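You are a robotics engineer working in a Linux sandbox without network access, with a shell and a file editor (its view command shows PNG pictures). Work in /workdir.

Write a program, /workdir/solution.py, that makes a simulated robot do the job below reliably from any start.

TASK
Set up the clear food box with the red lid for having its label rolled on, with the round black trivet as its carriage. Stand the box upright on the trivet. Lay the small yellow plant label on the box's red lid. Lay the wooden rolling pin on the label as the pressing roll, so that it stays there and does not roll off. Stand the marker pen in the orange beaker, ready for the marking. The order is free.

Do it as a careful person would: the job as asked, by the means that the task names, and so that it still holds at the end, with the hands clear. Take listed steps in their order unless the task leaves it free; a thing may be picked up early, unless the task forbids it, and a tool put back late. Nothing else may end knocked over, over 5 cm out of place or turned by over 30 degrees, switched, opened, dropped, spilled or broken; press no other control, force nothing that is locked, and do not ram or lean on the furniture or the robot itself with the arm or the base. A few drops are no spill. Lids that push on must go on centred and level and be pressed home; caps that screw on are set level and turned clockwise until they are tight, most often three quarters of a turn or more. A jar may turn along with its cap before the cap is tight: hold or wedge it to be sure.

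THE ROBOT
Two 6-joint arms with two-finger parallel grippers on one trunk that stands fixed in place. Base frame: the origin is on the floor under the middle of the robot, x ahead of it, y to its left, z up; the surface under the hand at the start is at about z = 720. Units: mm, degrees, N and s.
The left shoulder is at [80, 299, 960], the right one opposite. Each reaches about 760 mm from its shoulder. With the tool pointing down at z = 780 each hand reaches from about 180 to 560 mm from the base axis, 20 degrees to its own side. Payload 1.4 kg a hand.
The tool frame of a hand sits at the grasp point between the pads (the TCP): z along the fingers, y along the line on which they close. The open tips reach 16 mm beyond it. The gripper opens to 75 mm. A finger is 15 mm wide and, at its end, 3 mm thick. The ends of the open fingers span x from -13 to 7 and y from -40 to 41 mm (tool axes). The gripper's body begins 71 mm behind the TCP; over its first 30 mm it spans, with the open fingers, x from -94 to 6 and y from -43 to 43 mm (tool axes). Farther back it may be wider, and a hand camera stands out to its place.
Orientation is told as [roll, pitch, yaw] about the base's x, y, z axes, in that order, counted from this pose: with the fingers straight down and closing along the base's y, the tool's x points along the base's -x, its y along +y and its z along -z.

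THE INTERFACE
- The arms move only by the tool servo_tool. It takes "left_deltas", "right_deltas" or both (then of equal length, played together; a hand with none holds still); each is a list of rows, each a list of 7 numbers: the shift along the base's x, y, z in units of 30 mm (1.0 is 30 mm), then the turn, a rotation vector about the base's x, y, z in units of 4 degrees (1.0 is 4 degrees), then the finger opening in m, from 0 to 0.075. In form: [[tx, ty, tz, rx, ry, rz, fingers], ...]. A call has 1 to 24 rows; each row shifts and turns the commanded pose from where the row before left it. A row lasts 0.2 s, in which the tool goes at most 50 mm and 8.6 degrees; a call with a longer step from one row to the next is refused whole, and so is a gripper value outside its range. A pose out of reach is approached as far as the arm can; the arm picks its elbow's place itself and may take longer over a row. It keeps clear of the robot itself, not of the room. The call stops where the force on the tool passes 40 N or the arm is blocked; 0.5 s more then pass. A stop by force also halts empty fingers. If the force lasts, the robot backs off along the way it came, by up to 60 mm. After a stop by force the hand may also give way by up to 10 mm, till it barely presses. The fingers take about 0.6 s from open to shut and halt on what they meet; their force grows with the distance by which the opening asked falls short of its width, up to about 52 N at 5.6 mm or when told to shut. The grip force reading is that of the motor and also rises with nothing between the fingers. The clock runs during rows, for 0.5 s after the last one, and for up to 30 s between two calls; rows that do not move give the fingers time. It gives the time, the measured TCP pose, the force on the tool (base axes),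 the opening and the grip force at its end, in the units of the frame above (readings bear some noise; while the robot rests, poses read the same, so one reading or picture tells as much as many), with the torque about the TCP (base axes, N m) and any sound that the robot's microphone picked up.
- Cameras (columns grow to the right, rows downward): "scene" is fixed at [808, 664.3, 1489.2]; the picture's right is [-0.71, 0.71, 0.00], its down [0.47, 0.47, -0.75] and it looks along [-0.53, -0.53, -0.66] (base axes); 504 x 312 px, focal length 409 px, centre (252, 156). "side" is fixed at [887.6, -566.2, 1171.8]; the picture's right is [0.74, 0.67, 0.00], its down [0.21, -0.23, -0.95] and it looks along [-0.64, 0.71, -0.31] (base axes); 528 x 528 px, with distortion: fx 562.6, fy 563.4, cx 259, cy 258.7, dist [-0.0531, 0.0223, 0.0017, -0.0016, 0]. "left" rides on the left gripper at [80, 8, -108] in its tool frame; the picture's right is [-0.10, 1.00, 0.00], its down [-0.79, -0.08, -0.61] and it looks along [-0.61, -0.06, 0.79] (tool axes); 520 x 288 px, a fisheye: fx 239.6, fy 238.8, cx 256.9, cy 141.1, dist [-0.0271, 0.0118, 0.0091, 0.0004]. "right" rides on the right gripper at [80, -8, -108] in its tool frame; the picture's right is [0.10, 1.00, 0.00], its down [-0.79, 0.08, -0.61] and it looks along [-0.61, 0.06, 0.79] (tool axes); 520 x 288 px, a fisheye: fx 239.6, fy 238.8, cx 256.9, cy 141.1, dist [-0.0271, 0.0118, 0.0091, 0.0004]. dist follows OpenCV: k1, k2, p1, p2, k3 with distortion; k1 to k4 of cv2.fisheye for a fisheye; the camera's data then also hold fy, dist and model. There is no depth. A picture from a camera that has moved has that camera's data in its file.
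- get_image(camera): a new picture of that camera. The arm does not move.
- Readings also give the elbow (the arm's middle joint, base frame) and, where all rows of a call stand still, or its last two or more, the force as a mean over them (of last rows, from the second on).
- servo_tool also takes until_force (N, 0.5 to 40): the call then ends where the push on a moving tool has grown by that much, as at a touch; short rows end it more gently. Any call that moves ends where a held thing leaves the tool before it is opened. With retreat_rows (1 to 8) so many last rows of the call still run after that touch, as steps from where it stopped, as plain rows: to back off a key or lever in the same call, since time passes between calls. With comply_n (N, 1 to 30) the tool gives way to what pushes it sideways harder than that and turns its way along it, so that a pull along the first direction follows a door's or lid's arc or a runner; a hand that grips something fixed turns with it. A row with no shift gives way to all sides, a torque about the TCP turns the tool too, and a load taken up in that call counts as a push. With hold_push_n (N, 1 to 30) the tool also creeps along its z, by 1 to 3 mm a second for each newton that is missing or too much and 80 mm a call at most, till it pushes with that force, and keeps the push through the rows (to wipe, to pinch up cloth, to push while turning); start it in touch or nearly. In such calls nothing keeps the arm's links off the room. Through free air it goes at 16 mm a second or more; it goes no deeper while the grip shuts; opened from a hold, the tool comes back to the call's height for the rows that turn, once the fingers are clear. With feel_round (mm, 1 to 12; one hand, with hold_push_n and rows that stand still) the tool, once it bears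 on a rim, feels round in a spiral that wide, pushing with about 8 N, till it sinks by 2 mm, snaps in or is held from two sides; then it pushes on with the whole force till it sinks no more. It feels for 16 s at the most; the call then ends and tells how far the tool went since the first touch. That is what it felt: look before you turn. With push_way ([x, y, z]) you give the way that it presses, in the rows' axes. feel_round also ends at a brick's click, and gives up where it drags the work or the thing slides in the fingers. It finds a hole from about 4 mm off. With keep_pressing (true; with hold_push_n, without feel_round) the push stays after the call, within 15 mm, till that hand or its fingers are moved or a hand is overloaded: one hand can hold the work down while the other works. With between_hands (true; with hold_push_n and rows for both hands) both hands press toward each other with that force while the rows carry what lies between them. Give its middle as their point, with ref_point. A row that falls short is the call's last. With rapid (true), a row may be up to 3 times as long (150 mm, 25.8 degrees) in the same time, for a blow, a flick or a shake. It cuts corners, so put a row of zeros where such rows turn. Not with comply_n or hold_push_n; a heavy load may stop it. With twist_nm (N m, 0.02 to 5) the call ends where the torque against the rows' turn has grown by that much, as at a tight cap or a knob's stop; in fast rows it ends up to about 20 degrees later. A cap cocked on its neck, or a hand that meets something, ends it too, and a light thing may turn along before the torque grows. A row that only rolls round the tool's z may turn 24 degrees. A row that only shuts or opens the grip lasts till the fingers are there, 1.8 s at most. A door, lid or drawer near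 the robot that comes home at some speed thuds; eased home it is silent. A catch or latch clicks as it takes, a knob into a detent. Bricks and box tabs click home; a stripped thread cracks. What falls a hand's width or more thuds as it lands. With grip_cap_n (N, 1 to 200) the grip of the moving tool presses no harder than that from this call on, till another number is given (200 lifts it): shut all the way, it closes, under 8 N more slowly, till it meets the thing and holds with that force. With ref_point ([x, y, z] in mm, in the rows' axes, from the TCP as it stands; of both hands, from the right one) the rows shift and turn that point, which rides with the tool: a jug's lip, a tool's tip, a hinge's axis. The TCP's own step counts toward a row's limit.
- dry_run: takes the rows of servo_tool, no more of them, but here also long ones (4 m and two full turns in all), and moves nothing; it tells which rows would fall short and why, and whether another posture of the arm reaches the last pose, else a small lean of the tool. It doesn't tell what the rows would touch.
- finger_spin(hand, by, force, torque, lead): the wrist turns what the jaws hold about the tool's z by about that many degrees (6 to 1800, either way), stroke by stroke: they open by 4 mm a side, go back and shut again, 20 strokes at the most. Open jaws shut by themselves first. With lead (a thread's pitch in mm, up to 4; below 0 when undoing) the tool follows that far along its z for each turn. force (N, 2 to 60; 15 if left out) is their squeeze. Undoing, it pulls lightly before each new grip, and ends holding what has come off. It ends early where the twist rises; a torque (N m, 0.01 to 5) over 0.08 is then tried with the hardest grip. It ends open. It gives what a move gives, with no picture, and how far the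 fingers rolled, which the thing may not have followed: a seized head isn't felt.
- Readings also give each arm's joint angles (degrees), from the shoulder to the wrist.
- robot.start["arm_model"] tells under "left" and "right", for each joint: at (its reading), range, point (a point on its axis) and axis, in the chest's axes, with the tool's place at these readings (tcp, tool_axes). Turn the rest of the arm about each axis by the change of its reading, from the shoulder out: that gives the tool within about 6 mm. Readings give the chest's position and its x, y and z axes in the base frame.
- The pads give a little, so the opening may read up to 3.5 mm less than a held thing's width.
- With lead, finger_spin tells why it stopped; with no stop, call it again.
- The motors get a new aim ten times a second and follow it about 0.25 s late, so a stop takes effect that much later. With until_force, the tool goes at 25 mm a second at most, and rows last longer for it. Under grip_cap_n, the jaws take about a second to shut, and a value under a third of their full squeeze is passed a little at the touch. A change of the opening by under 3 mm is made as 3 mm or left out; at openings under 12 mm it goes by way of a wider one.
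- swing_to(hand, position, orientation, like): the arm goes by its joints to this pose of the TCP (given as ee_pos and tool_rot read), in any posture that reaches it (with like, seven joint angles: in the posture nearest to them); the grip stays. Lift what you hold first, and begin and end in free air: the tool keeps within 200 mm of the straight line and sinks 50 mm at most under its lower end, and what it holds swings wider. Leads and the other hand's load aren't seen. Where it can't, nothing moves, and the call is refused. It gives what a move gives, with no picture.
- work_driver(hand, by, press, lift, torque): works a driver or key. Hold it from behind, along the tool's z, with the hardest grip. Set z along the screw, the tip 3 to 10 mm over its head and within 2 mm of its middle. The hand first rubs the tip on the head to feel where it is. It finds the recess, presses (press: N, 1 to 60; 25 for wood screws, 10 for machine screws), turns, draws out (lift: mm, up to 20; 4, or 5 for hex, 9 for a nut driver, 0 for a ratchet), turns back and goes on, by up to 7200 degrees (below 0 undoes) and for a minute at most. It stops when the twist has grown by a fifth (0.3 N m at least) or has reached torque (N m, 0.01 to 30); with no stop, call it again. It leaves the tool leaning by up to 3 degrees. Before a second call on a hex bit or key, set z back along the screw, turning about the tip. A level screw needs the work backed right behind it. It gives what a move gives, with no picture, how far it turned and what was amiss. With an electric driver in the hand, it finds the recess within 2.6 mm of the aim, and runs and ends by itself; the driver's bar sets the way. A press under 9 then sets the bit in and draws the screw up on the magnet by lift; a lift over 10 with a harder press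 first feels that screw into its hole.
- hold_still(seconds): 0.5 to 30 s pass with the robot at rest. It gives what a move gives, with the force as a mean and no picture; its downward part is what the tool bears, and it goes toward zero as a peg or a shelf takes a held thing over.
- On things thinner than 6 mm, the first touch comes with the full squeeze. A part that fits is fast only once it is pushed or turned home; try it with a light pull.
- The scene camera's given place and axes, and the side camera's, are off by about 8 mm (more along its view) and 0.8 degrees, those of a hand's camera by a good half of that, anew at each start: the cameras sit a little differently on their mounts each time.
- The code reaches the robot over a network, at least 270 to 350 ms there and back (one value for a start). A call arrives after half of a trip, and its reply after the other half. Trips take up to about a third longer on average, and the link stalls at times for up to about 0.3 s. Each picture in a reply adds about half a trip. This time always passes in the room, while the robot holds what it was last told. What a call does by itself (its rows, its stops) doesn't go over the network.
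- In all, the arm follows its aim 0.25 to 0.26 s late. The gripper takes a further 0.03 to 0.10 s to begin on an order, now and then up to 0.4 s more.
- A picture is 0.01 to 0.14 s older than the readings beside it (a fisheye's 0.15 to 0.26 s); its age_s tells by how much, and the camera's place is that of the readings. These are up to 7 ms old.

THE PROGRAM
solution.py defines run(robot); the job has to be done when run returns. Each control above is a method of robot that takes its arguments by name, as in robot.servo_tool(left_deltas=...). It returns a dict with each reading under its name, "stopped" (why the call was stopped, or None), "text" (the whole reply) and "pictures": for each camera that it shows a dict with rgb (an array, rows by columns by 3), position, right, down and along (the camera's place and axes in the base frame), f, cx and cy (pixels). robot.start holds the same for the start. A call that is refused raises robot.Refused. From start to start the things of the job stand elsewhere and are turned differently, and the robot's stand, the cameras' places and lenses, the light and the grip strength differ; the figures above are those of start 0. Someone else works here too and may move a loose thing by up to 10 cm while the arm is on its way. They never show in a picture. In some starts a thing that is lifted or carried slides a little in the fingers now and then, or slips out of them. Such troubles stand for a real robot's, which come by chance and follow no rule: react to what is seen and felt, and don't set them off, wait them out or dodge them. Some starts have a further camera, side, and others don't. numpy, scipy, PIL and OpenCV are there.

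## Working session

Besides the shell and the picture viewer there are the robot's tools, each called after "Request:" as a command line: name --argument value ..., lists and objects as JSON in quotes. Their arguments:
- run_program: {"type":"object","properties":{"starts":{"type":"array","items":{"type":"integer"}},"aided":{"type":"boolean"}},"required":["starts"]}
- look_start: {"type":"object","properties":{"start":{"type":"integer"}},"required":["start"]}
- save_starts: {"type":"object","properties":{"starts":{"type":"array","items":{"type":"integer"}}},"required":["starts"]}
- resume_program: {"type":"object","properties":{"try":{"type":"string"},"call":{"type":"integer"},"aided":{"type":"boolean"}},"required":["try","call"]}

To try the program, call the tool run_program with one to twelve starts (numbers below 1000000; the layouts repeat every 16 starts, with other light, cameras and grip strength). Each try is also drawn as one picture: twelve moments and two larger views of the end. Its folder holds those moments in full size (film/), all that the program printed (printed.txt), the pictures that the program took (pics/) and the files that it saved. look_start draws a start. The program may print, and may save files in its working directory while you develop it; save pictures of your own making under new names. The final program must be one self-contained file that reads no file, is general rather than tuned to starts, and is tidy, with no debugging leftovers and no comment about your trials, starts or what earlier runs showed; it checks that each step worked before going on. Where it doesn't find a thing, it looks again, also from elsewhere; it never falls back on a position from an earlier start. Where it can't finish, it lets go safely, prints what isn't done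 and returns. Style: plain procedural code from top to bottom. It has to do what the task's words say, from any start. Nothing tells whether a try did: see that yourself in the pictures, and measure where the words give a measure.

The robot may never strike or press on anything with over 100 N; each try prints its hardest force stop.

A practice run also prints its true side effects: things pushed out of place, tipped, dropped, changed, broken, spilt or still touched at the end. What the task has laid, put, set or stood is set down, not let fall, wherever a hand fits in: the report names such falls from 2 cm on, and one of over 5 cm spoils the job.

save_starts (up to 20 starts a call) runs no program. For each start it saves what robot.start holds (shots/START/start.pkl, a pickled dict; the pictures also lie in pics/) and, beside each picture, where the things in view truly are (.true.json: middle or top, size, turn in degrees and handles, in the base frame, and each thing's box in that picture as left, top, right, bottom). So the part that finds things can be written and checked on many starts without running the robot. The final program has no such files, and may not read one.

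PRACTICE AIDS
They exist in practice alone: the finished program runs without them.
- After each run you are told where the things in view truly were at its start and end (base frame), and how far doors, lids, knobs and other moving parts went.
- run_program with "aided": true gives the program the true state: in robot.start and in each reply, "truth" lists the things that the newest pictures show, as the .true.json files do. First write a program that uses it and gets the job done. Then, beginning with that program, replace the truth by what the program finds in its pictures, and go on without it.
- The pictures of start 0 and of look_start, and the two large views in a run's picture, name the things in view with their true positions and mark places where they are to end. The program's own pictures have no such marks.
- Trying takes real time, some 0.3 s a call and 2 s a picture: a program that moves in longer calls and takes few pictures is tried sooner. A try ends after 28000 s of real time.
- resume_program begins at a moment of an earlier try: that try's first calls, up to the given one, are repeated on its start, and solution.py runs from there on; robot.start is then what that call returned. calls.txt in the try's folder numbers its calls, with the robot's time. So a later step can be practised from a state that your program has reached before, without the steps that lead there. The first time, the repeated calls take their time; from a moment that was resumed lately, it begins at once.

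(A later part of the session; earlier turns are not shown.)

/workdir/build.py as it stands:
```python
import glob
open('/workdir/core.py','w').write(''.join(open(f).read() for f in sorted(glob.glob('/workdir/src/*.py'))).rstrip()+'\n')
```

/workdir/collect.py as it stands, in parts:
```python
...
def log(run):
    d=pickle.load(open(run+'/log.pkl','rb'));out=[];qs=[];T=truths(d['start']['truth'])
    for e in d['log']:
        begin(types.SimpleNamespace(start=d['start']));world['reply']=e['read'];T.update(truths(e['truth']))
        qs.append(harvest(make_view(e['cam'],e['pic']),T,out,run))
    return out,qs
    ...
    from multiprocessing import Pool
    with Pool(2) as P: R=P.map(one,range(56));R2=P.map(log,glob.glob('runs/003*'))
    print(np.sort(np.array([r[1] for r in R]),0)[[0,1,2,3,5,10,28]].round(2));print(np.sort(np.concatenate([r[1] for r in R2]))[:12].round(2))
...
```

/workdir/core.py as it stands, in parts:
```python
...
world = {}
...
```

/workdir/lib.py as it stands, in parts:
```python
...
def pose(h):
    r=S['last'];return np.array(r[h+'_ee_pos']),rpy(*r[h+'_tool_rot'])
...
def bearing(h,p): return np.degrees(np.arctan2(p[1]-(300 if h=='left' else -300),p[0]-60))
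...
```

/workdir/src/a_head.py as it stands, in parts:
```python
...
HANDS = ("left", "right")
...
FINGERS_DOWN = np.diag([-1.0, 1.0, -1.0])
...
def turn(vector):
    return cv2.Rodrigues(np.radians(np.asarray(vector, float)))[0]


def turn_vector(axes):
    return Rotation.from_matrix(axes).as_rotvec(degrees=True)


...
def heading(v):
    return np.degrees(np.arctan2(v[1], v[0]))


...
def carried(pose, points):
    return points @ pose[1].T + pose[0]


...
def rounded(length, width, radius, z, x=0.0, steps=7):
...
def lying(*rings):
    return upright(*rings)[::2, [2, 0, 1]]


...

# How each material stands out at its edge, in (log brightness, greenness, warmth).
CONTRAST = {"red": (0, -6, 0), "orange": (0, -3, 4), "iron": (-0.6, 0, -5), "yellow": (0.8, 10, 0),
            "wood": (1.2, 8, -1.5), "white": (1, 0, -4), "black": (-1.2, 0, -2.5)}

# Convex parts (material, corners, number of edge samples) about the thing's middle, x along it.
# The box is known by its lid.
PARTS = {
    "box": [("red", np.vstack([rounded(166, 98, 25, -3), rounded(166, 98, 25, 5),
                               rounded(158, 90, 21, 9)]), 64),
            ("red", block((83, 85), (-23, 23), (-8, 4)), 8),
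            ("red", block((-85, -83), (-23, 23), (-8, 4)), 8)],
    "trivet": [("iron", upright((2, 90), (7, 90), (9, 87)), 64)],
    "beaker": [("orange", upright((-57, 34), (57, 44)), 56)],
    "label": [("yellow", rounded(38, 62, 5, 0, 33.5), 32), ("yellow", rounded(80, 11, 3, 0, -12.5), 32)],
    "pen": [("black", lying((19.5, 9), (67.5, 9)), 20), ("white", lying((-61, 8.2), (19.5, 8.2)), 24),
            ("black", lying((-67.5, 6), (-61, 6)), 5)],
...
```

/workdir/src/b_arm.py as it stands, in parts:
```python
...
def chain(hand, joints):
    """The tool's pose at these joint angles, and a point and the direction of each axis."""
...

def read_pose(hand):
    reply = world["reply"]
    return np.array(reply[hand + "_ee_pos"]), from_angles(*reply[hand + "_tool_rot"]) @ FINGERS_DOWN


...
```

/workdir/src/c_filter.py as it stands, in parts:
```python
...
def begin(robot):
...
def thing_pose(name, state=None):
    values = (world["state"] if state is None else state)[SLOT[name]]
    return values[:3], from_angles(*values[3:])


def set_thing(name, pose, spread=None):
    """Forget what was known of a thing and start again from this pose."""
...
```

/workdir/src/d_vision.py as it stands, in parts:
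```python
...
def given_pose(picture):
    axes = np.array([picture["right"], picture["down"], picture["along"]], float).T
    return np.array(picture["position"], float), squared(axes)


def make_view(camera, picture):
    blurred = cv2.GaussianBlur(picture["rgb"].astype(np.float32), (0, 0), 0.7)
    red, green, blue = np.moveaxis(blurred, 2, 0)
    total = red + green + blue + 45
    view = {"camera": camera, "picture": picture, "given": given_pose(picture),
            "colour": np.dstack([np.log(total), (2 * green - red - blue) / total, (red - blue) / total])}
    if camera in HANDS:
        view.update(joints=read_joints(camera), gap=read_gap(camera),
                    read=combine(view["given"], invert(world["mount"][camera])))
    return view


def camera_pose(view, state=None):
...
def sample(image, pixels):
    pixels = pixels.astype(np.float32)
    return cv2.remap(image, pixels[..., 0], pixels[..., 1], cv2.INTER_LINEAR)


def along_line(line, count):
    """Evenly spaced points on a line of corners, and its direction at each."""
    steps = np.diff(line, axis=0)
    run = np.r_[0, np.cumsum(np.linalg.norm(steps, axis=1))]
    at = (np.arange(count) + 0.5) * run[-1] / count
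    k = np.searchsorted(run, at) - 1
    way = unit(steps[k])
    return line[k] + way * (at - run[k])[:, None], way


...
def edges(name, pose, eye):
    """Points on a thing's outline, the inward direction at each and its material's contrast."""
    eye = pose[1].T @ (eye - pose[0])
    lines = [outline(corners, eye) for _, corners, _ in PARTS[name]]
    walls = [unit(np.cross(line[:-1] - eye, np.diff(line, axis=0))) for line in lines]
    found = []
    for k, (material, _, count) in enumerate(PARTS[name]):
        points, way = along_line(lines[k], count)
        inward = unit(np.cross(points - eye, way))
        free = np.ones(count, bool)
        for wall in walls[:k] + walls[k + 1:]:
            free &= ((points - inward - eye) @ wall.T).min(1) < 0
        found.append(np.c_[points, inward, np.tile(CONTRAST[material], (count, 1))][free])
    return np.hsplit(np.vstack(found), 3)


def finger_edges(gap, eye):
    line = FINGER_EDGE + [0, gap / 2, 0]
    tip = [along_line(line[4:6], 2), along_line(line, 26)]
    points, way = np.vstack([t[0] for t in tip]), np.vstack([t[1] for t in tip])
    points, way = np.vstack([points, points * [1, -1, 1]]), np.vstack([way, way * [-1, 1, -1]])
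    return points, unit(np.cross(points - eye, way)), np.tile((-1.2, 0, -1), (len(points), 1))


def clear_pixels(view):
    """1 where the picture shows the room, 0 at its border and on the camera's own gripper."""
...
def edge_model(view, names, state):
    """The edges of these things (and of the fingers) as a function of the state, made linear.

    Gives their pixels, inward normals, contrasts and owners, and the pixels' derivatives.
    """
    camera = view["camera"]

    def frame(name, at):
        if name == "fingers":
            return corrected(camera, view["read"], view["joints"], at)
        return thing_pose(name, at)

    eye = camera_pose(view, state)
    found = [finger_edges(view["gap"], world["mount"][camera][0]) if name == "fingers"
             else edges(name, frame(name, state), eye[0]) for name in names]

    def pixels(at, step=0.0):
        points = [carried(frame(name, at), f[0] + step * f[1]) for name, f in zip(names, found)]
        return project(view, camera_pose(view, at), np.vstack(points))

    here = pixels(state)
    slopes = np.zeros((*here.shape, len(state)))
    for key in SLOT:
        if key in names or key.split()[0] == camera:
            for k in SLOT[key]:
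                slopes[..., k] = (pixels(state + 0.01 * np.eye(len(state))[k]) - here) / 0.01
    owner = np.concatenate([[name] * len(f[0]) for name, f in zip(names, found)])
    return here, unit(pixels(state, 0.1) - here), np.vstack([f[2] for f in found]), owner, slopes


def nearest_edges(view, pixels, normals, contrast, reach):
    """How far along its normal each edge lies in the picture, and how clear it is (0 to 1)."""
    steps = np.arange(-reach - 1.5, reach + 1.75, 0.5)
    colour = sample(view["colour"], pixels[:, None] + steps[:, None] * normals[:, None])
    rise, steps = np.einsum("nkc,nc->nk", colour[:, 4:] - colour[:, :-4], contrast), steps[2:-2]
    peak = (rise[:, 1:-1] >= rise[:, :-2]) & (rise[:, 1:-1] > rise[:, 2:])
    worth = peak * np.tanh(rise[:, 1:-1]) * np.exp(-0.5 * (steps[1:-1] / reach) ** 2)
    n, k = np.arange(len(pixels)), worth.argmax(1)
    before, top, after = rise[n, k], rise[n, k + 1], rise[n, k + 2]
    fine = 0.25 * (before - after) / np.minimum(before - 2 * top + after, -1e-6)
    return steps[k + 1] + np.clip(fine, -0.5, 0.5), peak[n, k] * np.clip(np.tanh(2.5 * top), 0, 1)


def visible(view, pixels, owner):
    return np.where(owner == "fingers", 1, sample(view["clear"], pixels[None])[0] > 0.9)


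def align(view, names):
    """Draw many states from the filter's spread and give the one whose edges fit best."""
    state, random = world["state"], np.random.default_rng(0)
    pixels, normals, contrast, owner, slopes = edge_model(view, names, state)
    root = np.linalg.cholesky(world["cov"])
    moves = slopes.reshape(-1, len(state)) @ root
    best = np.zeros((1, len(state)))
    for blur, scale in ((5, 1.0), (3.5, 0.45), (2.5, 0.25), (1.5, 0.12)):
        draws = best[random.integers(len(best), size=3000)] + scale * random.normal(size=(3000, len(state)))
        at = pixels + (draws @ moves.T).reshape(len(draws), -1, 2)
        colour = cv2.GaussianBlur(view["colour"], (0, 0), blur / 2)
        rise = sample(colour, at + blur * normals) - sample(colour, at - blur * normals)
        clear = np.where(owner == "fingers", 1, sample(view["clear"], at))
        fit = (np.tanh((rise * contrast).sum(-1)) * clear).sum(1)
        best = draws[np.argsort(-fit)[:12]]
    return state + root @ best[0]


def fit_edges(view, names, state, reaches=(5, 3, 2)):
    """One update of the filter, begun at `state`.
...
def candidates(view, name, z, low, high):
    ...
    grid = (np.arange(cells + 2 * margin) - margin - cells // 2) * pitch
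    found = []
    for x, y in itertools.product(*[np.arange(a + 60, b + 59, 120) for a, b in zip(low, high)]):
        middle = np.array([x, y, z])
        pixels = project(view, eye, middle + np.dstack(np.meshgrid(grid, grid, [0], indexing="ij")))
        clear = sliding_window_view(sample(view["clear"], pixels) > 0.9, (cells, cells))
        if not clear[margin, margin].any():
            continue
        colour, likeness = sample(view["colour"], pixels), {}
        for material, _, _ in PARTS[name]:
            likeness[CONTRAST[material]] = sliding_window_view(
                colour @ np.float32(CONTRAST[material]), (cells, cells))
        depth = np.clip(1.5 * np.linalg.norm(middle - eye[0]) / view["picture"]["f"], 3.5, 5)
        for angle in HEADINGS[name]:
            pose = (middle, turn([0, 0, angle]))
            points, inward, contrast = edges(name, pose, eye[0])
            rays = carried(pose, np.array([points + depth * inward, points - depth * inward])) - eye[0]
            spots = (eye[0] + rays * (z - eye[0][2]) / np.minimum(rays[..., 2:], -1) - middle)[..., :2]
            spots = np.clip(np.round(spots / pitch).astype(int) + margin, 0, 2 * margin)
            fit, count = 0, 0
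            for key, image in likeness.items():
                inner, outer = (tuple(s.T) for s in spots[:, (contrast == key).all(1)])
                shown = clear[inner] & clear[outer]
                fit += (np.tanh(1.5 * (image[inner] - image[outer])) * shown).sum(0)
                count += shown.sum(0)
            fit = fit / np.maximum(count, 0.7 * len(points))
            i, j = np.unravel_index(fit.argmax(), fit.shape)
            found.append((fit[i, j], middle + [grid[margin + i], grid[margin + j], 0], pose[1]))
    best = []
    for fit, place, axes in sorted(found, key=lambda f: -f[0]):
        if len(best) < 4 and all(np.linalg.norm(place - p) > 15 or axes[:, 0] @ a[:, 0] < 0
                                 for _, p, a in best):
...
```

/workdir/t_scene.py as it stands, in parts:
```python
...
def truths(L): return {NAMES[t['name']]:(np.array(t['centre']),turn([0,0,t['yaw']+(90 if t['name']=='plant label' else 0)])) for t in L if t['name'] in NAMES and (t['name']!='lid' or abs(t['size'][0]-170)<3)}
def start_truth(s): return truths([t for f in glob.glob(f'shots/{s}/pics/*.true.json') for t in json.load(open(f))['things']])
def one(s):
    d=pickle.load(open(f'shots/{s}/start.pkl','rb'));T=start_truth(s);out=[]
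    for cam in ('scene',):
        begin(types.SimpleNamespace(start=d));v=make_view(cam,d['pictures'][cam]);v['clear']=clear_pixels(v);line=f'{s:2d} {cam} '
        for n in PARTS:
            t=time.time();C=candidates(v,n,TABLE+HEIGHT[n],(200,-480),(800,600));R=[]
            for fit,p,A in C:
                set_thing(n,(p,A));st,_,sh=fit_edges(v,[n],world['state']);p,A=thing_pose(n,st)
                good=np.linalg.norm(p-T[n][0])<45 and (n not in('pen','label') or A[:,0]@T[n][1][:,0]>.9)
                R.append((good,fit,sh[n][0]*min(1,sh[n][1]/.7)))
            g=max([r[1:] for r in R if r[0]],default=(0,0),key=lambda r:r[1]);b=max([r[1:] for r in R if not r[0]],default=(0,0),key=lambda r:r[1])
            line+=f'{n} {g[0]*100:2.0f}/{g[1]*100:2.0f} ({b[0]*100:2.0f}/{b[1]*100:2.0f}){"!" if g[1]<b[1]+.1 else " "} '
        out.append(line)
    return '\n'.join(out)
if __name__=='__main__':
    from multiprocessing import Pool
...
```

```bash
cd /workdir; python3 - <<'E'
s=open('src/a_head.py').read()
a=s.index('# How each material');b=s.index('# Convex parts (material')
s=s[:a]+'''# Colours are told as (log brightness, greenness, warmth).  For each material: how it stands out
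# at its edge in these and in glare, the shades it takes from shadow to full light, and their leeway.
MATERIALS = {
    "red": ((0.3, -8, 0, 0), [(4.4, -0.3, 0.38), (5.3, -0.4, 0.48), (6.1, -0.29, 0.34), (6.5, -0.1, 0.12)],
            (0.13, 0.16)),
    "orange": ((0.5, -7, 4, 0), [(4.5, -0.24, 0.42), (5.3, -0.28, 0.55), (5.8, -0.17, 0.5), (6.15, -0.07, 0.38)],
               (0.17, 0.14)),
    "iron": ((-1, -3, -8, 0), [(4.2, -0.02, 0.13), (5.3, -0.02, 0.08), (6.1, -0.01, 0.06)], (0.07, 0.11)),
    "yellow": ((0.3, 10, 0.5, 3.5), [(5.1, 0.13, 0.38), (6.1, 0.13, 0.28), (6.5, 0.11, 0.16), (6.7, 0.04, 0.04)],
               (0.07, 0.11)),
    "wood": ((1.8, 4, 0.5, 1.5), [(4.8, -0.06, 0.36), (5.3, -0.05, 0.36), (6.4, 0.04, 0.17), (6.7, 0.02, 0.04)],
             (0.05, 0.1)),
    "white": ((0.4, -5, -8, 1), [(5.2, 0, 0.13), (6.1, 0.01, 0.08), (6.7, 0, 0.02)], (0.035, 0.09)),
    "black": ((-1.5, -3, -7, 0), [(4.0, -0.02, 0.14), (5.3, -0.01, 0.11), (6.1, 0, 0.05)], (0.07, 0.13)),
    "finger": ((-1.2, 0, -1, 0), [(3.8, 0, 0.1), (5.8, 0, 0.1)], (0.3, 0.4)),
}

'''+s[b:]
open('src/a_head.py','w').write(s)
s=open('src/d_vision.py').read()
def rep(a,b):
    global s
    assert s.count(a)==1,a
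    s=s.replace(a,b)
a=s.index('def make_view');b=s.index('    if camera in HANDS:\n        view.update')
s=s[:a]+'''def material_maps(rgb):
    """For each material, side by side: how much each pixel stands out as it, and whether its shade suits."""
    red, green, blue = np.moveaxis(cv2.GaussianBlur(rgb.astype(np.float32), (0, 0), 0.7), 2, 0)
    total = red + green + blue + 45
    bright, greenness, warmth = np.log(total), (2 * green - red - blue) / total, (red - blue) / total
    colour = np.dstack([bright, greenness, warmth, np.maximum(bright - 6.1, 0)])
    maps = []
    for contrast, shades, leeway in MATERIALS.values():
        levels, greens, warms = np.transpose(shades)
        miss = np.linalg.norm([(bright - np.clip(bright, levels[0], levels[-1])) / 0.2,
                               (greenness - np.interp(bright, levels, greens)) / leeway[0],
                               (warmth - np.interp(bright, levels, warms)) / leeway[1]], axis=0)
        maps.append(np.dstack([colour @ contrast, np.clip(2.5 - 1.5 * miss, 0, 1)]))
    return np.hstack(maps).astype(np.float32)


def make_view(camera, picture):
    view = {"camera": camera, "picture": picture, "given": given_pose(picture),
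            "maps": material_maps(picture["rgb"])}
'''+s[b:]
rep('''def along_line(''','''def sample_material(maps, pixels, material):
    width = maps.shape[1] // len(MATERIALS)
    columns = np.clip(pixels[..., 0], 0, width - 1) + width * material
    return np.moveaxis(sample(maps, np.stack([columns, pixels[..., 1]], -1)), -1, 0)


def along_line(''')
rep("and its material's contrast","and its material's number")
rep('''np.tile(CONTRAST[material], (count, 1))][free])
    return np.hsplit(np.vstack(found), 3)''','''np.full(count, list(MATERIALS).index(material))][free])
    found = np.vstack(found)
    return found[:, :3], found[:, 3:6], found[:, 6]''')
rep("np.tile((-1.2, 0, -1), (len(points), 1))",'np.full(len(points), list(MATERIALS).index("finger"))')
rep("contrasts and owners","materials and owners")
rep("np.vstack([f[2] for f in found]), owner","np.hstack([f[2] for f in found]), owner")
rep("def nearest_edges(view, pixels, normals, contrast, reach)","def nearest_edges(view, pixels, normals, material, reach)")
rep('''    colour = sample(view["colour"], pixels[:, None] + steps[:, None] * normals[:, None])
    rise, steps = np.einsum("nkc,nc->nk", colour[:, 4:] - colour[:, :-4], contrast), steps[2:-2]
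''','''    likeness, suits = sample_material(view["maps"], pixels[:, None] + steps[:, None] * normals[:, None],
                                      material[:, None])
    rise, steps = likeness[:, 4:] - likeness[:, :-4], steps[2:-2]
    suits = 0.2 + 0.8 * np.maximum(suits[:, 5:-1], suits[:, 6:])
''')
rep("    peak = (rise[:, 1:-1] >= rise[:, :-2]) & (rise[:, 1:-1] > rise[:, 2:])\n","    peak = suits * (rise[:, 1:-1] >= rise[:, :-2]) * (rise[:, 1:-1] > rise[:, 2:])\n")
rep('''        colour = cv2.GaussianBlur(view["colour"], (0, 0), blur / 2)
        rise = sample(colour, at + blur * normals) - sample(colour, at - blur * normals)
''','''        maps = cv2.GaussianBlur(view["maps"], (0, 0), blur / 2)
        inner, suits = sample_material(maps, at + blur * normals, material)
        outer = sample_material(maps, at - blur * normals, material)[0]
''')
rep("(np.tanh((rise * contrast).sum(-1)) * clear)","(np.tanh(inner - outer) * (0.2 + suits) * clear)")
s=s.replace("pixels, normals, contrast, owner","pixels, normals, material, owner").replace("pixels, normals, contrast, reach","pixels, normals, material, reach")
rep('''        colour, likeness = sample(view["colour"], pixels), {}
        for material, _, _ in PARTS[name]:
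            likeness[CONTRAST[material]] = sliding_window_view(
                colour @ np.float32(CONTRAST[material]), (cells, cells))
''','''        maps = {k: sliding_window_view(sample_material(view["maps"], pixels, k).copy(), (cells, cells), (1, 2))
                for k in {list(MATERIALS).index(part[0]) for part in PARTS[name]}}
''')
rep("points, inward, contrast = edges","points, inward, material = edges")
rep('''            for key, image in likeness.items():
                inner, outer = (tuple(s.T) for s in spots[:, (contrast == key).all(1)])''','''            for k, (likeness, suits) in maps.items():
                inner, outer = (tuple(s.T) for s in spots[:, material == k])''')
rep("(np.tanh(1.5 * (image[inner] - image[outer])) * shown)","(np.tanh(likeness[inner] - likeness[outer]) * (0.2 + 0.8 * suits[inner]) * shown)")
open('src/d_vision.py','w').write(s)
s=open('t_scene.py').read()
s=s.replace("            line+=f'{n} {g[0]*100:2.0f}/{g[1]*100:2.0f} ({b[0]*100:2.0f}/{b[1]*100:2.0f}){\"!\" if g[1]<b[1]+.1 else \" \"} '","            line+=f'{n} {g[1]*100:2.0f} ({b[1]*100:2.0f}){\"!\" if g[1]<b[1]+.15 else \" \"} '").replace("<45 and","<60 and")
open('t_scene.py','w').write(s)
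E
python3 build.py; time python3 t_scene.py 0 56
```

```text
 0 scene box 93 ( 0)  trivet 90 (37)  beaker 48 (38)! label 99 (59)  pen 81 (62)  pin 87 (46)  
 1 scene box 76 ( 0)  trivet 91 (26)  beaker 96 (40)  label 100 (54)  pen 88 (71)  pin 96 (36)  
 2 scene box 89 ( 0)  trivet 76 (17)  beaker 99 (36)  label 90 (55)  pen 84 (61)  pin 80 (41)  
 3 scene box 79 ( 0)  trivet 96 (34)  beaker 95 (32)  label 100 (54)  pen 97 (67)  pin 76 ( 0)  
 4 scene box 98 ( 0)  trivet 99 (31)  beaker 65 (33)  label 99 (53)  pen 97 (52)  pin 92 (48)  
 5 scene box 94 (39)  trivet 96 (28)  beaker 79 (29)  label 99 (58)  pen 77 (47)  pin 73 (53)  
 6 scene box 74 (29)  trivet 84 (39)  beaker 98 (37)  label 100 (54)  pen 95 (64)  pin 81 (59)  
 7 scene box 99 (45)  trivet 88 (25)  beaker 78 (36)  label 100 (53)  pen 81 (63)  pin 80 (38)  
 8 scene box 96 (41)  trivet 87 (27)  beaker 68 (27)  label 100 (53)  pen 96 (58)  pin 76 (43)  
 9 scene box 98 (43)  trivet 99 (35)  beaker 88 (27)  label 100 (53)  pen 95 (61)  pin 52 (45)! 
10 scene box 98 ( 0)  trivet 92 (29)  beaker 81 (31)  label 100 (55)  pen 100 (60)  pin 82 (47)  
11 scene box 96 ( 0)  trivet 96 (24)  beaker 83 (25)  label 100 (53)  pen 99 (65)  pin 79 (38)  
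12 scene box 98 ( 0)  trivet 94 (27)  beaker 87 (32)  label 100 (67)  pen 96 (58)  pin 86 (46)  
13 scene box 94 ( 0)  trivet 97 (28)  beaker 66 (33)  label 100 (54)  pen 89 (64)  pin 96 (51)  
14 scene box 51 ( 0)  trivet 73 (40)  beaker 98 (45)  label 100 (53)  pen 88 (58)  pin 67 (41)  
15 scene box 92 ( 0)  trivet 84 (27)  beaker 71 (29)  label 93 (58)  pen 98 (60)  pin 79 (48)  
16 scene box 98 ( 0)  trivet 98 (35)  beaker 61 (40)  label 99 (60)  pen 91 (57)  pin 85 (39)  
17 scene box 89 ( 0)  trivet 92 (29)  beaker 97 (39)  label 100 (54)  pen 91 (63)  pin 72 (40)  
18 scene box 97 (38)  trivet 85 (35)  beaker 98 (36)  label 97 (53)  pen 88 (61)  pin 79 (44)  
19 scene box 98 ( 0)  trivet 97 (38)  beaker 83 (55)  label 100 (56)  pen 98 (68)  pin 90 (46)  
20 scene box 98 ( 0)  trivet 99 (32)  beaker 77 (34)  label 100 (56)  pen 92 (69)  pin 93 (46)  
21 scene box 95 ( 0)  trivet 87 (29)  beaker 91 (33)  label 100 (53)  pen 99 (60)  pin 94 (51)  
22 scene box 94 (33)  trivet 82 (43)  beaker 97 (33)  label 100 (53)  pen 87 (57)  pin 80 (56)  
23 scene box 98 (34)  trivet 99 (30)  beaker 70 (40)  label 100 (58)  pen 96 (69)  pin 95 (47)  
24 scene box 100 ( 0)  trivet 98 (35)  beaker 61 (42)  label 100 (53)  pen 87 (57)  pin 96 (42)  
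25 scene box 89 (31)  trivet 95 (31)  beaker 83 (33)  label 100 (54)  pen 84 (62)  pin 96 (52)  
26 scene box 93 (37)  trivet 89 (32)  beaker 93 (39)  label 100 (54)  pen 99 (54)  pin 74 (50)  
27 scene box 95 ( 0)  trivet 91 (30)  beaker 96 (36)  label 100 (54)  pen 96 (68)  pin 93 (45)  
28 scene box 96 ( 0)  trivet 82 (29)  beaker 98 (36)  label 99 (53)  pen 75 (52)  pin 77 (48)  
29 scene box 94 (39)  trivet 79 (30)  beaker 45 (49)! label 93 (53)  pen 91 (70)  pin 87 (37)  
30 scene box 84 ( 0)  trivet 78 (24)  beaker 95 (29)  label 99 (65)  pen 85 (71)! pin 76 (41)  
31 scene box 93 (40)  trivet 85 (30)  beaker 67 (26)  label 99 (55)  pen 82 (59)  pin 81 (59)  
32 scene box 89 ( 0)  trivet 91 (35)  beaker 75 (36)  label 100 (54)  pen 100 (61)  pin 92 (39)  
33 scene box 70 ( 0)  trivet 83 (33)  beaker 92 (34)  label 96 (44)  pen 81 (63)  pin 83 (31)  
34 scene box 91 ( 0)  trivet 91 (26)  beaker 83 (33)  label 100 (55)  pen 88 (66)  pin 90 (45)  
35 scene box 95 ( 0)  trivet 98 (30)  beaker 59 (27)  label 98 (52)  pen 98 (65)  pin 91 (44)  
36 scene box 98 ( 0)  trivet 98 (34)  beaker 79 (41)  label 100 (53)  pen 99 (64)  pin 85 (45)  
37 scene box 93 (39)  trivet 90 (25)  beaker 82 (33)  label 100 (53)  pen 94 (67)  pin 76 (56)  
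38 scene box 98 (33)  trivet 97 (33)  beaker 77 (34)  label 100 (75)  pen 92 (46)  pin 79 (36)  
39 scene box 87 (30)  trivet 77 (31)  beaker 53 (25)  label 98 (53)  pen 72 (62)! pin 66 ( 0)  
40 scene box 100 ( 0)  trivet 99 (40)  beaker 75 (46)  label 100 (53)  pen 86 (64)  pin 92 (49)  
41 scene box 92 ( 0)  trivet 93 (35)  beaker 99 (30)  label 97 (54)  pen 70 (53)  pin 73 (42)  
42 scene box 100 (43)  trivet 92 (33)  beaker 91 (36)  label 100 (55)  pen 93 (75)  pin 74 (37)  
43 scene box 92 ( 0)  trivet 98 (28)  beaker 65 (41)  label 99 (58)  pen 90 (58)  pin 86 (38)  
44 scene box 98 ( 0)  trivet 95 (31)  beaker 89 (28)  label 100 (54)  pen 76 (65)! pin 89 (51)  
45 scene box 100 ( 0)  trivet 98 (26)  beaker 72 (57)  label 100 (53)  pen 91 (64)  pin 92 (59)  
46 scene box 90 (30)  trivet 81 (40)  beaker 97 (37)  label 100 (61)  pen 85 (74)! pin 90 (50)  
47 scene box 94 ( 0)  trivet 98 (32)  beaker 72 (40)  label 100 (58)  pen 97 (67)  pin 94 (38)  
48 scene box 93 ( 0)  trivet 98 (27)  beaker 77 (39)  label 98 (60)  pen 99 (61)  pin 93 (39)  
49 scene box 100 ( 0)  trivet 93 (32)  beaker 98 (36)  label 100 (53)  pen 86 (69)  pin 72 (47)  
50 scene box 83 ( 0)  trivet 97 (29)  beaker 85 (32)  label 98 (53)  pen 88 (69)  pin 70 (41)  
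51 scene box 98 ( 0)  trivet 97 (22)  beaker 94 (25)  label 100 (54)  pen 95 (64)  pin 83 (50)  
52 scene box 94 ( 0)  trivet 95 (30)  beaker 63 (57)! label 100 (53)  pen 92 (64)  pin 92 ( 0)  
53 scene box 96 ( 0)  trivet 85 (28)  beaker 74 (23)  label 96 (53)  pen 88 (58)  pin 72 (56)  
54 scene box 98 (36)  trivet 81 (37)  beaker 98 (41)  label 100 (54)  pen 81 (47)  pin 93 (67)  
55 scene box 98 (40)  trivet 92 (31)  beaker 73 (23)  label 98 (56)  pen 89 (58)  pin 78 (41)  
real	3m33.363s
user	6m55.510s
sys	0m0.854s
```

```bash
cd /workdir; cat > shape.py <<'E'
from t_scene import *
import collections
def harvest(v,T,out):
    for n,p in T.items(): set_thing(n,p,[.5,.5,.3,.1,.1,.4])
    names=list(T)+(['fingers'] if v['camera'] in HANDS else [])
    v['clear']=clear_pixels(v)
    st=align(v,names);st,cov,sh=fit_edges(v,names,st,(5,3,2,2));world['state']=st;v['clear']=clear_pixels(v)
    eye=camera_pose(v)
    for n in T:
        if sh[n][0]<.45: continue
        px,N,C,own,_=edge_model(v,[n],st);X,inw,_=edges(n,thing_pose(n),eye[0]);ok=visible(v,px,own)>0
        d,q=nearest_edges(v,px,N,C,3);W=carried(thing_pose(n),X);mm=np.linalg.norm(W-eye[0],axis=1)/v['picture']['f']
        for k in np.where(ok&(q>.5)&(mm<1.6))[0]: out.append((n,X[k],inw[k],d[k]*mm[k],v['camera']))
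def log(run):
    d=pickle.load(open(run+'/log.pkl','rb'));out=[];T=truths(d['start']['truth'])
    for e in d['log']:
        begin(types.SimpleNamespace(start=d['start']));world['reply']=e['read'];T.update(truths(e['truth']))
        harvest(make_view(e['cam'],e['pic']),T,out)
    return out
def one(s):
    d=pickle.load(open(f'shots/{s}/start.pkl','rb'));T=start_truth(s);out=[]
    for cam in ('side',):
        begin(types.SimpleNamespace(start=d));harvest(make_view(cam,d['pictures'][cam]),T,out)
    return out
if __name__=='__main__':
    from multiprocessing import Pool
    with Pool(2) as P: R=sum(P.map(log,glob.glob('runs/003*'))+P.map(one,range(30)),[])
    G=collections.defaultdict(list)
    for n,X,I,d,c in R:
        if n=='beaker': k=('z',round(X[2]/19)*19) if abs(X[2])<56 else ('rim',round(X[2]),'vert' if abs(I[2])>.4 else 'hor')
        if n=='trivet': k=(round(X[2]),)
        if n=='box': k=(round(X[2]/4)*4,'tab' if abs(X[0])>83.5 else 'end' if abs(X[1])<25 else 'long' if abs(X[0])<60 else 'corner')
        if n=='label': k=('tip' if X[0]<-51 else 'stake' if X[0]<14 else 'shoulder' if X[0]<15.5 else 'top' if X[0]>52 else 'head side',)
        if n=='pen': k=(round(X[0]/15)*15,'end' if abs(I[0])>.5 else 'side')
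        if n=='pin': k=(round(abs(X[0])/20)*20,'end' if abs(I[0])>.5 else 'side')
        G[n,k].append(d)
    last=None
    for (n,k),v in sorted(G.items(),key=str):
        if n!=last: print('\n'+n,end=': ');last=n
        if len(v)>15: print(k,'%.1f'%np.median(v),end='; ')
E
time python3 shape.py
```

```text
beaker: ('rim', -57, 'hor') -0.4; ('rim', -57, 'vert') -0.2; ('rim', 57, 'hor') 1.8; ('rim', 57, 'vert') 0.9; ('z', -19) -0.5; ('z', -38) -0.1; ('z', -57) -0.3; ('z', 0) -0.4; ('z', 19) -0.2; ('z', 38) -0.1; ('z', 57) 2.3; 
box: (-4, 'corner') -0.8; (-4, 'long') -0.2; (-8, 'tab') 0.1; (0, 'corner') 1.0; (4, 'corner') 0.2; (4, 'end') -1.3; (4, 'long') -0.1; (4, 'tab') -0.5; (8, 'corner') 0.0; (8, 'end') -0.8; (8, 'long') -0.1; 
label: ('head side',) 0.0; ('shoulder',) 1.0; ('stake',) -0.2; ('tip',) -0.1; ('top',) 0.1; 
pen: (-15, 'side') -0.4; (-30, 'side') -0.4; (-45, 'side') -0.4; (-60, 'end') -0.5; (-60, 'side') -0.4; (0, 'side') -0.4; (15, 'side') 0.1; (30, 'side') -0.2; (45, 'side') 0.3; (60, 'end') 2.4; (60, 'side') 0.5; 
pin: (0, 'side') -0.4; (100, 'side') -0.4; (120, 'end') -0.4; (120, 'side') -0.2; (140, 'side') -0.3; (160, 'side') -0.7; (180, 'side') 0.0; (20, 'side') -0.4; (200, 'end') -0.4; (200, 'side') -0.4; (40, 'side') -0.3; (60, 'side') -0.4; (80, 'side') -0.4; 
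trivet: (2,) 0.4; (7,) 0.2; (9,) 0.3; 
real	0m30.258s
user	0m43.985s
sys	0m2.890s
```

```bash
cd /workdir; python3 - <<'E'
s=open('src/a_head.py').read()
s=s.replace("(57, 44)), 56","(56, 43)), 56").replace("rounded(38, 62, 5, 0, 33.5)","rounded(37, 62, 5, 0, 34)")
s=s.replace("rounded(166, 98, 25, -3), rounded(166, 98, 25, 5)","rounded(167, 98, 25, -3), rounded(167, 98, 25, 5)").replace("rounded(158, 90, 21, 9)","rounded(160, 90, 21, 9)")
s=s.replace("lying((19.5, 9), (67.5, 9))","lying((19.5, 9), (64, 9), (66.5, 7))").replace("lying((-61, 8.2), (19.5, 8.2))","lying((-61, 8.5), (19.5, 8.5))")
open('src/a_head.py','w').write(s)
s=open('src/b_arm.py').read()
s=s.replace('''def read_pose(''','''def bearing(hand, point):
    return heading(point - world["arm"][hand]["point"][0])


def inverse(hand, pose, joints=None):
    """Joint angles that put the tool at this pose, or None."""
    arm = world["arm"][hand]
    if joints is None:
        joints = np.array([arm["axis"][0][2] * bearing(hand, pose[0]), 45, 65, 55, 90, 0.0])
    for _ in range(40):
        (place, axes), points, directions = chain(hand, joints)
        miss = np.r_[pose[0] - place, 3 * turn_vector(pose[1] @ axes.T)]
        if np.linalg.norm(miss) < 0.2:
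            return joints
        slopes = np.c_[np.radians(np.cross(directions, place - points)), 3 * directions]
        step = np.linalg.solve(slopes @ slopes.T + 0.02 * np.eye(6), slopes @ miss)
        joints = np.clip(joints + step * min(1, 25 / np.abs(step).max()), *arm["range"].T)
    return None


def joint_room(hand, joints):
    """Degrees left before a joint meets its limit or the elbow is straight."""
    low, high = world["arm"][hand]["range"].T
    return min(*(joints - low), *(high - joints), joints[2] - 14)


def leaning(towards, lean, sideways=0.0):
    """Tool axes with the camera behind, the fingertips swung `lean` degrees `towards` a heading."""
    return turn([0, 0, towards]) @ turn([sideways, 0, 0]) @ turn([0, -lean, 0]) @ FINGERS_DOWN


def read_pose(''')
open('src/b_arm.py','w').write(s)
E
python3 build.py; cat > reach.py <<'E'
from t_scene import *
def room(h,p,R):
    q=inverse(h,(np.array(p,float),R));return -9 if q is None else round(joint_room(h,q))
d=pickle.load(open('shots/0/start.pkl','rb'));begin(types.SimpleNamespace(start=d))
print([(e,round(np.linalg.norm(chain('left',np.array([0,0,e,0,90,0.]))[1][3]-chain('left',np.array([0,0,e,0,90,0.]))[1][1]))) for e in (2,6,10,14,20,30,45)])
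for s in (0,1,3,5,7,10,11,13):
    T=start_truth(s);b=T['box'][0];t=T['trivet'][0];l=T['label'][0];print('==',s,b,t)
    for nm,h,sg,tw,als in(('L','left',1,-90,(35,45,55)),('Rnat','right',-1,90,(35,45,55)),('Rflip','right',-1,-90,(0,-15))):
        print('  ',nm,[(a,be,room(h,b+[0,sg*95,-5],leaning(tw,a,be*np.sign(-tw))),room(h,t+[0,sg*95,80],leaning(tw,a,be*np.sign(-tw)))) for a in als for be in(0,15,30)])
    print('   label',[(a,be,room('left',l+[-8,0,8],leaning(0,a,be)),room('left',t+[-8,0,90],leaning(0,a,be))) for a in (25,35,45) for be in(0,-10,-20)])
    for h in HANDS:
        print('   pin',h,[(tw,[(a,next((be for be in range(0,50,5) if room(h,t+[0,0,115],leaning(tw,a,be*np.sign(-tw)))>4),None)) for a in np.array([0,15,30])*(1 if (tw<0)==(h=='left') else -1)]) for tw in(-90,90)])
E
python3 reach.py | sed 's/np.int64//g; s/[()]//g; s/, /,/g'
```

```text
[2,514,6,515,10,516,14,516,20,515,30,511,45,497]
== 0 [ 440. -119.  779.] [450.  61. 729.]
   L [35,0,60,43,35,15,67,43,35,30,60,42,45,0,51,40,45,15,60,40,45,30,55,40,55,0,42,33,55,15,50,35,55,30,48,36]
   Rnat [35,0,33,58,35,15,33,60,35,30,33,54,45,0,28,48,45,15,28,55,45,30,28,50,55,0,21,38,55,15,21,44,55,30,21,47]
   Rflip [0,0,22,-9,0,15,21,-9,0,30,21,-9,-15,0,28,2,-15,15,28,2,-15,30,28,3]
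   label [25,0,60,60,25,-10,63,70,25,-20,66,66,35,0,75,68,35,-10,73,61,35,-20,71,55,45,0,63,58,45,-10,61,52,45,-20,59,47]
   pin left [-90,[0,0,15,0,30,0],90,[0,None,-15,0,-30,0]]
   pin right [-90,[0,None,-15,None,-30,None],90,[0,15,15,0,30,0]]
== 1 [ 490. -222.  779.] [545. -37. 729.]
   L [35,0,-9,36,35,15,47,52,35,30,61,50,45,0,37,45,45,15,58,51,45,30,62,49,55,0,47,36,55,15,55,40,55,30,61,44]
   Rnat [35,0,16,34,35,15,14,43,35,30,14,43,45,0,9,39,45,15,7,41,45,30,5,40,55,0,1,34,55,15,-9,35,55,30,-9,37]
   Rflip [0,0,36,14,0,15,37,13,0,30,37,13,-15,0,38,18,-15,15,43,18,-15,30,43,18]
   label [25,0,34,-9,25,-10,43,30,25,-20,50,46,35,0,57,37,35,-10,63,52,35,-20,68,62,45,0,72,56,45,-10,74,65,45,-20,75,71]
   pin left [-90,[0,30,15,20,30,10],90,[0,None,-15,45,-30,35]]
   pin right [-90,[0,45,-15,0,-30,0],90,[0,15,15,10,30,0]]
== 3 [ 440. -252.  779.] [450. -72. 729.]
   L [35,0,30,58,35,15,54,61,35,30,62,55,45,0,49,49,45,15,62,56,45,30,64,51,55,0,51,39,55,15,60,45,55,30,58,49]
   Rnat [35,0,9,41,35,15,7,42,35,30,5,41,45,0,2,38,45,15,-9,38,45,30,-9,38,55,0,-9,33,55,15,-9,34,55,30,-9,34]
   Rflip [0,0,41,15,0,15,43,14,0,30,41,14,-15,0,43,21,-15,15,50,20,-15,30,48,20]
   label [25,0,50,40,25,-10,58,55,25,-20,66,69,35,0,68,55,35,-10,76,69,35,-20,78,71,45,0,68,54,45,-10,73,61,45,-20,68,67]
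   pin left [-90,[0,20,15,5,30,0],90,[0,None,-15,None,-30,None]]
   pin right [-90,[0,None,-15,0,-30,0],90,[0,0,15,0,30,0]]
== 5 [ 490. -260.  779.] [500. -80. 729.]
   L [35,0,-9,47,35,15,29,59,35,30,52,57,45,0,14,48,45,15,46,54,45,30,57,56,55,0,38,38,55,15,54,44,55,30,57,50]
   Rnat [35,0,10,38,35,15,8,39,35,30,7,38,45,0,3,35,45,15,-9,35,45,30,-9,35,55,0,-9,31,55,15,-9,31,55,30,-9,31]
   Rflip [0,0,40,18,0,15,42,17,0,30,42,17,-15,0,34,23,-15,15,48,22,-15,30,48,23]
   label [25,0,20,-9,25,-10,35,36,25,-20,45,52,35,0,49,38,35,-10,57,54,35,-20,63,66,45,0,66,55,45,-10,71,63,45,-20,73,70]
   pin left [-90,[0,35,15,15,30,5],90,[0,None,-15,None,-30,None]]
   pin right [-90,[0,0,-15,0,-30,0],90,[0,0,15,0,30,0]]
== 7 [ 530. -240.  779.] [540. -60. 729.]
   L [35,0,-9,37,35,15,7,55,35,30,45,53,45,0,-9,46,45,15,35,52,45,30,54,52,55,0,19,37,55,15,46,41,55,30,54,46]
   Rnat [35,0,14,35,35,15,13,41,35,30,12,40,45,0,8,37,45,15,5,38,45,30,4,37,55,0,-9,33,55,15,-9,34,55,30,-9,35]
   Rflip [0,0,33,16,0,15,38,15,0,30,38,16,-15,0,28,21,-15,15,44,20,-15,30,44,21]
   label [25,0,-9,-9,25,-10,-9,21,25,-20,18,41,35,0,31,28,35,-10,41,46,35,-20,48,58,45,0,54,49,45,-10,60,61,45,-20,65,69]
   pin left [-90,[0,35,15,20,30,10],90,[0,None,-15,None,-30,40]]
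   pin right [-90,[0,5,-15,0,-30,0],90,[0,15,15,5,30,0]]
== 10 [ 540. -169.  779.] [541.  28. 729.]
   L [35,0,-9,36,35,15,43,45,35,30,60,44,45,0,22,41,45,15,53,43,45,30,61,42,55,0,40,34,55,15,49,36,55,30,55,38]
   Rnat [35,0,25,37,35,15,24,52,35,30,24,50,45,0,20,45,45,15,19,50,45,30,19,49,55,0,13,35,55,15,11,39,55,30,11,43]
   Rflip [0,0,29,7,0,15,29,5,0,30,29,6,-15,0,32,10,-15,15,34,10,-15,30,34,11]
   label [25,0,-9,42,25,-10,4,53,25,-20,20,63,35,0,41,60,35,-10,46,69,35,-20,50,75,45,0,61,64,45,-10,64,72,45,-20,67,74]
   pin left [-90,[0,20,15,10,30,0],90,[0,None,-15,0,-30,0]]
   pin right [-90,[0,None,-15,45,-30,30],90,[0,30,15,15,30,5]]
== 11 [ 473. -290.  779.] [ 483. -110.  729.]
   L [35,0,-9,50,35,15,18,63,35,30,45,60,45,0,-9,50,45,15,41,57,45,30,55,59,55,0,35,40,55,15,52,47,55,30,55,53]
   Rnat [35,0,5,34,35,15,2,34,35,30,-9,34,45,0,-9,30,45,15,-9,30,45,30,-9,30,55,0,-9,24,55,15,-9,24,55,30,-9,24]
   Rflip [0,0,41,21,0,15,47,21,0,30,47,21,-15,0,34,27,-15,15,53,27,-15,30,54,27]
   label [25,0,22,-9,25,-10,38,30,25,-20,48,49,35,0,49,29,35,-10,58,49,35,-20,65,62,45,0,66,48,45,-10,72,61,45,-20,73,67]
   pin left [-90,[0,40,15,20,30,5],90,[0,None,-15,None,-30,None]]
   pin right [-90,[0,0,-15,0,-30,0],90,[0,0,15,0,30,0]]
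== 13 [ 540. -186.  779.] [550.  -6. 729.]
   L [35,0,-9,34,35,15,36,49,35,30,58,47,45,0,10,41,45,15,49,47,45,30,59,46,55,0,35,35,55,15,50,38,55,30,57,41]
   Rnat [35,0,22,34,35,15,22,47,35,30,22,46,45,0,17,40,45,15,16,46,45,30,15,44,55,0,10,34,55,15,7,37,55,30,6,40]
   Rflip [0,0,31,10,0,15,31,9,0,30,31,10,-15,0,30,15,-15,15,37,14,-15,30,37,15]
   label [25,0,-9,20,25,-10,-9,40,25,-20,18,52,35,0,38,47,35,-10,44,58,35,-20,49,67,45,0,59,62,45,-10,63,70,45,-20,66,73]
   pin left [-90,[0,25,15,15,30,5],90,[0,None,-15,35,-30,10]]
   pin right [-90,[0,None,-15,25,-30,5],90,[0,25,15,15,30,5]]
```

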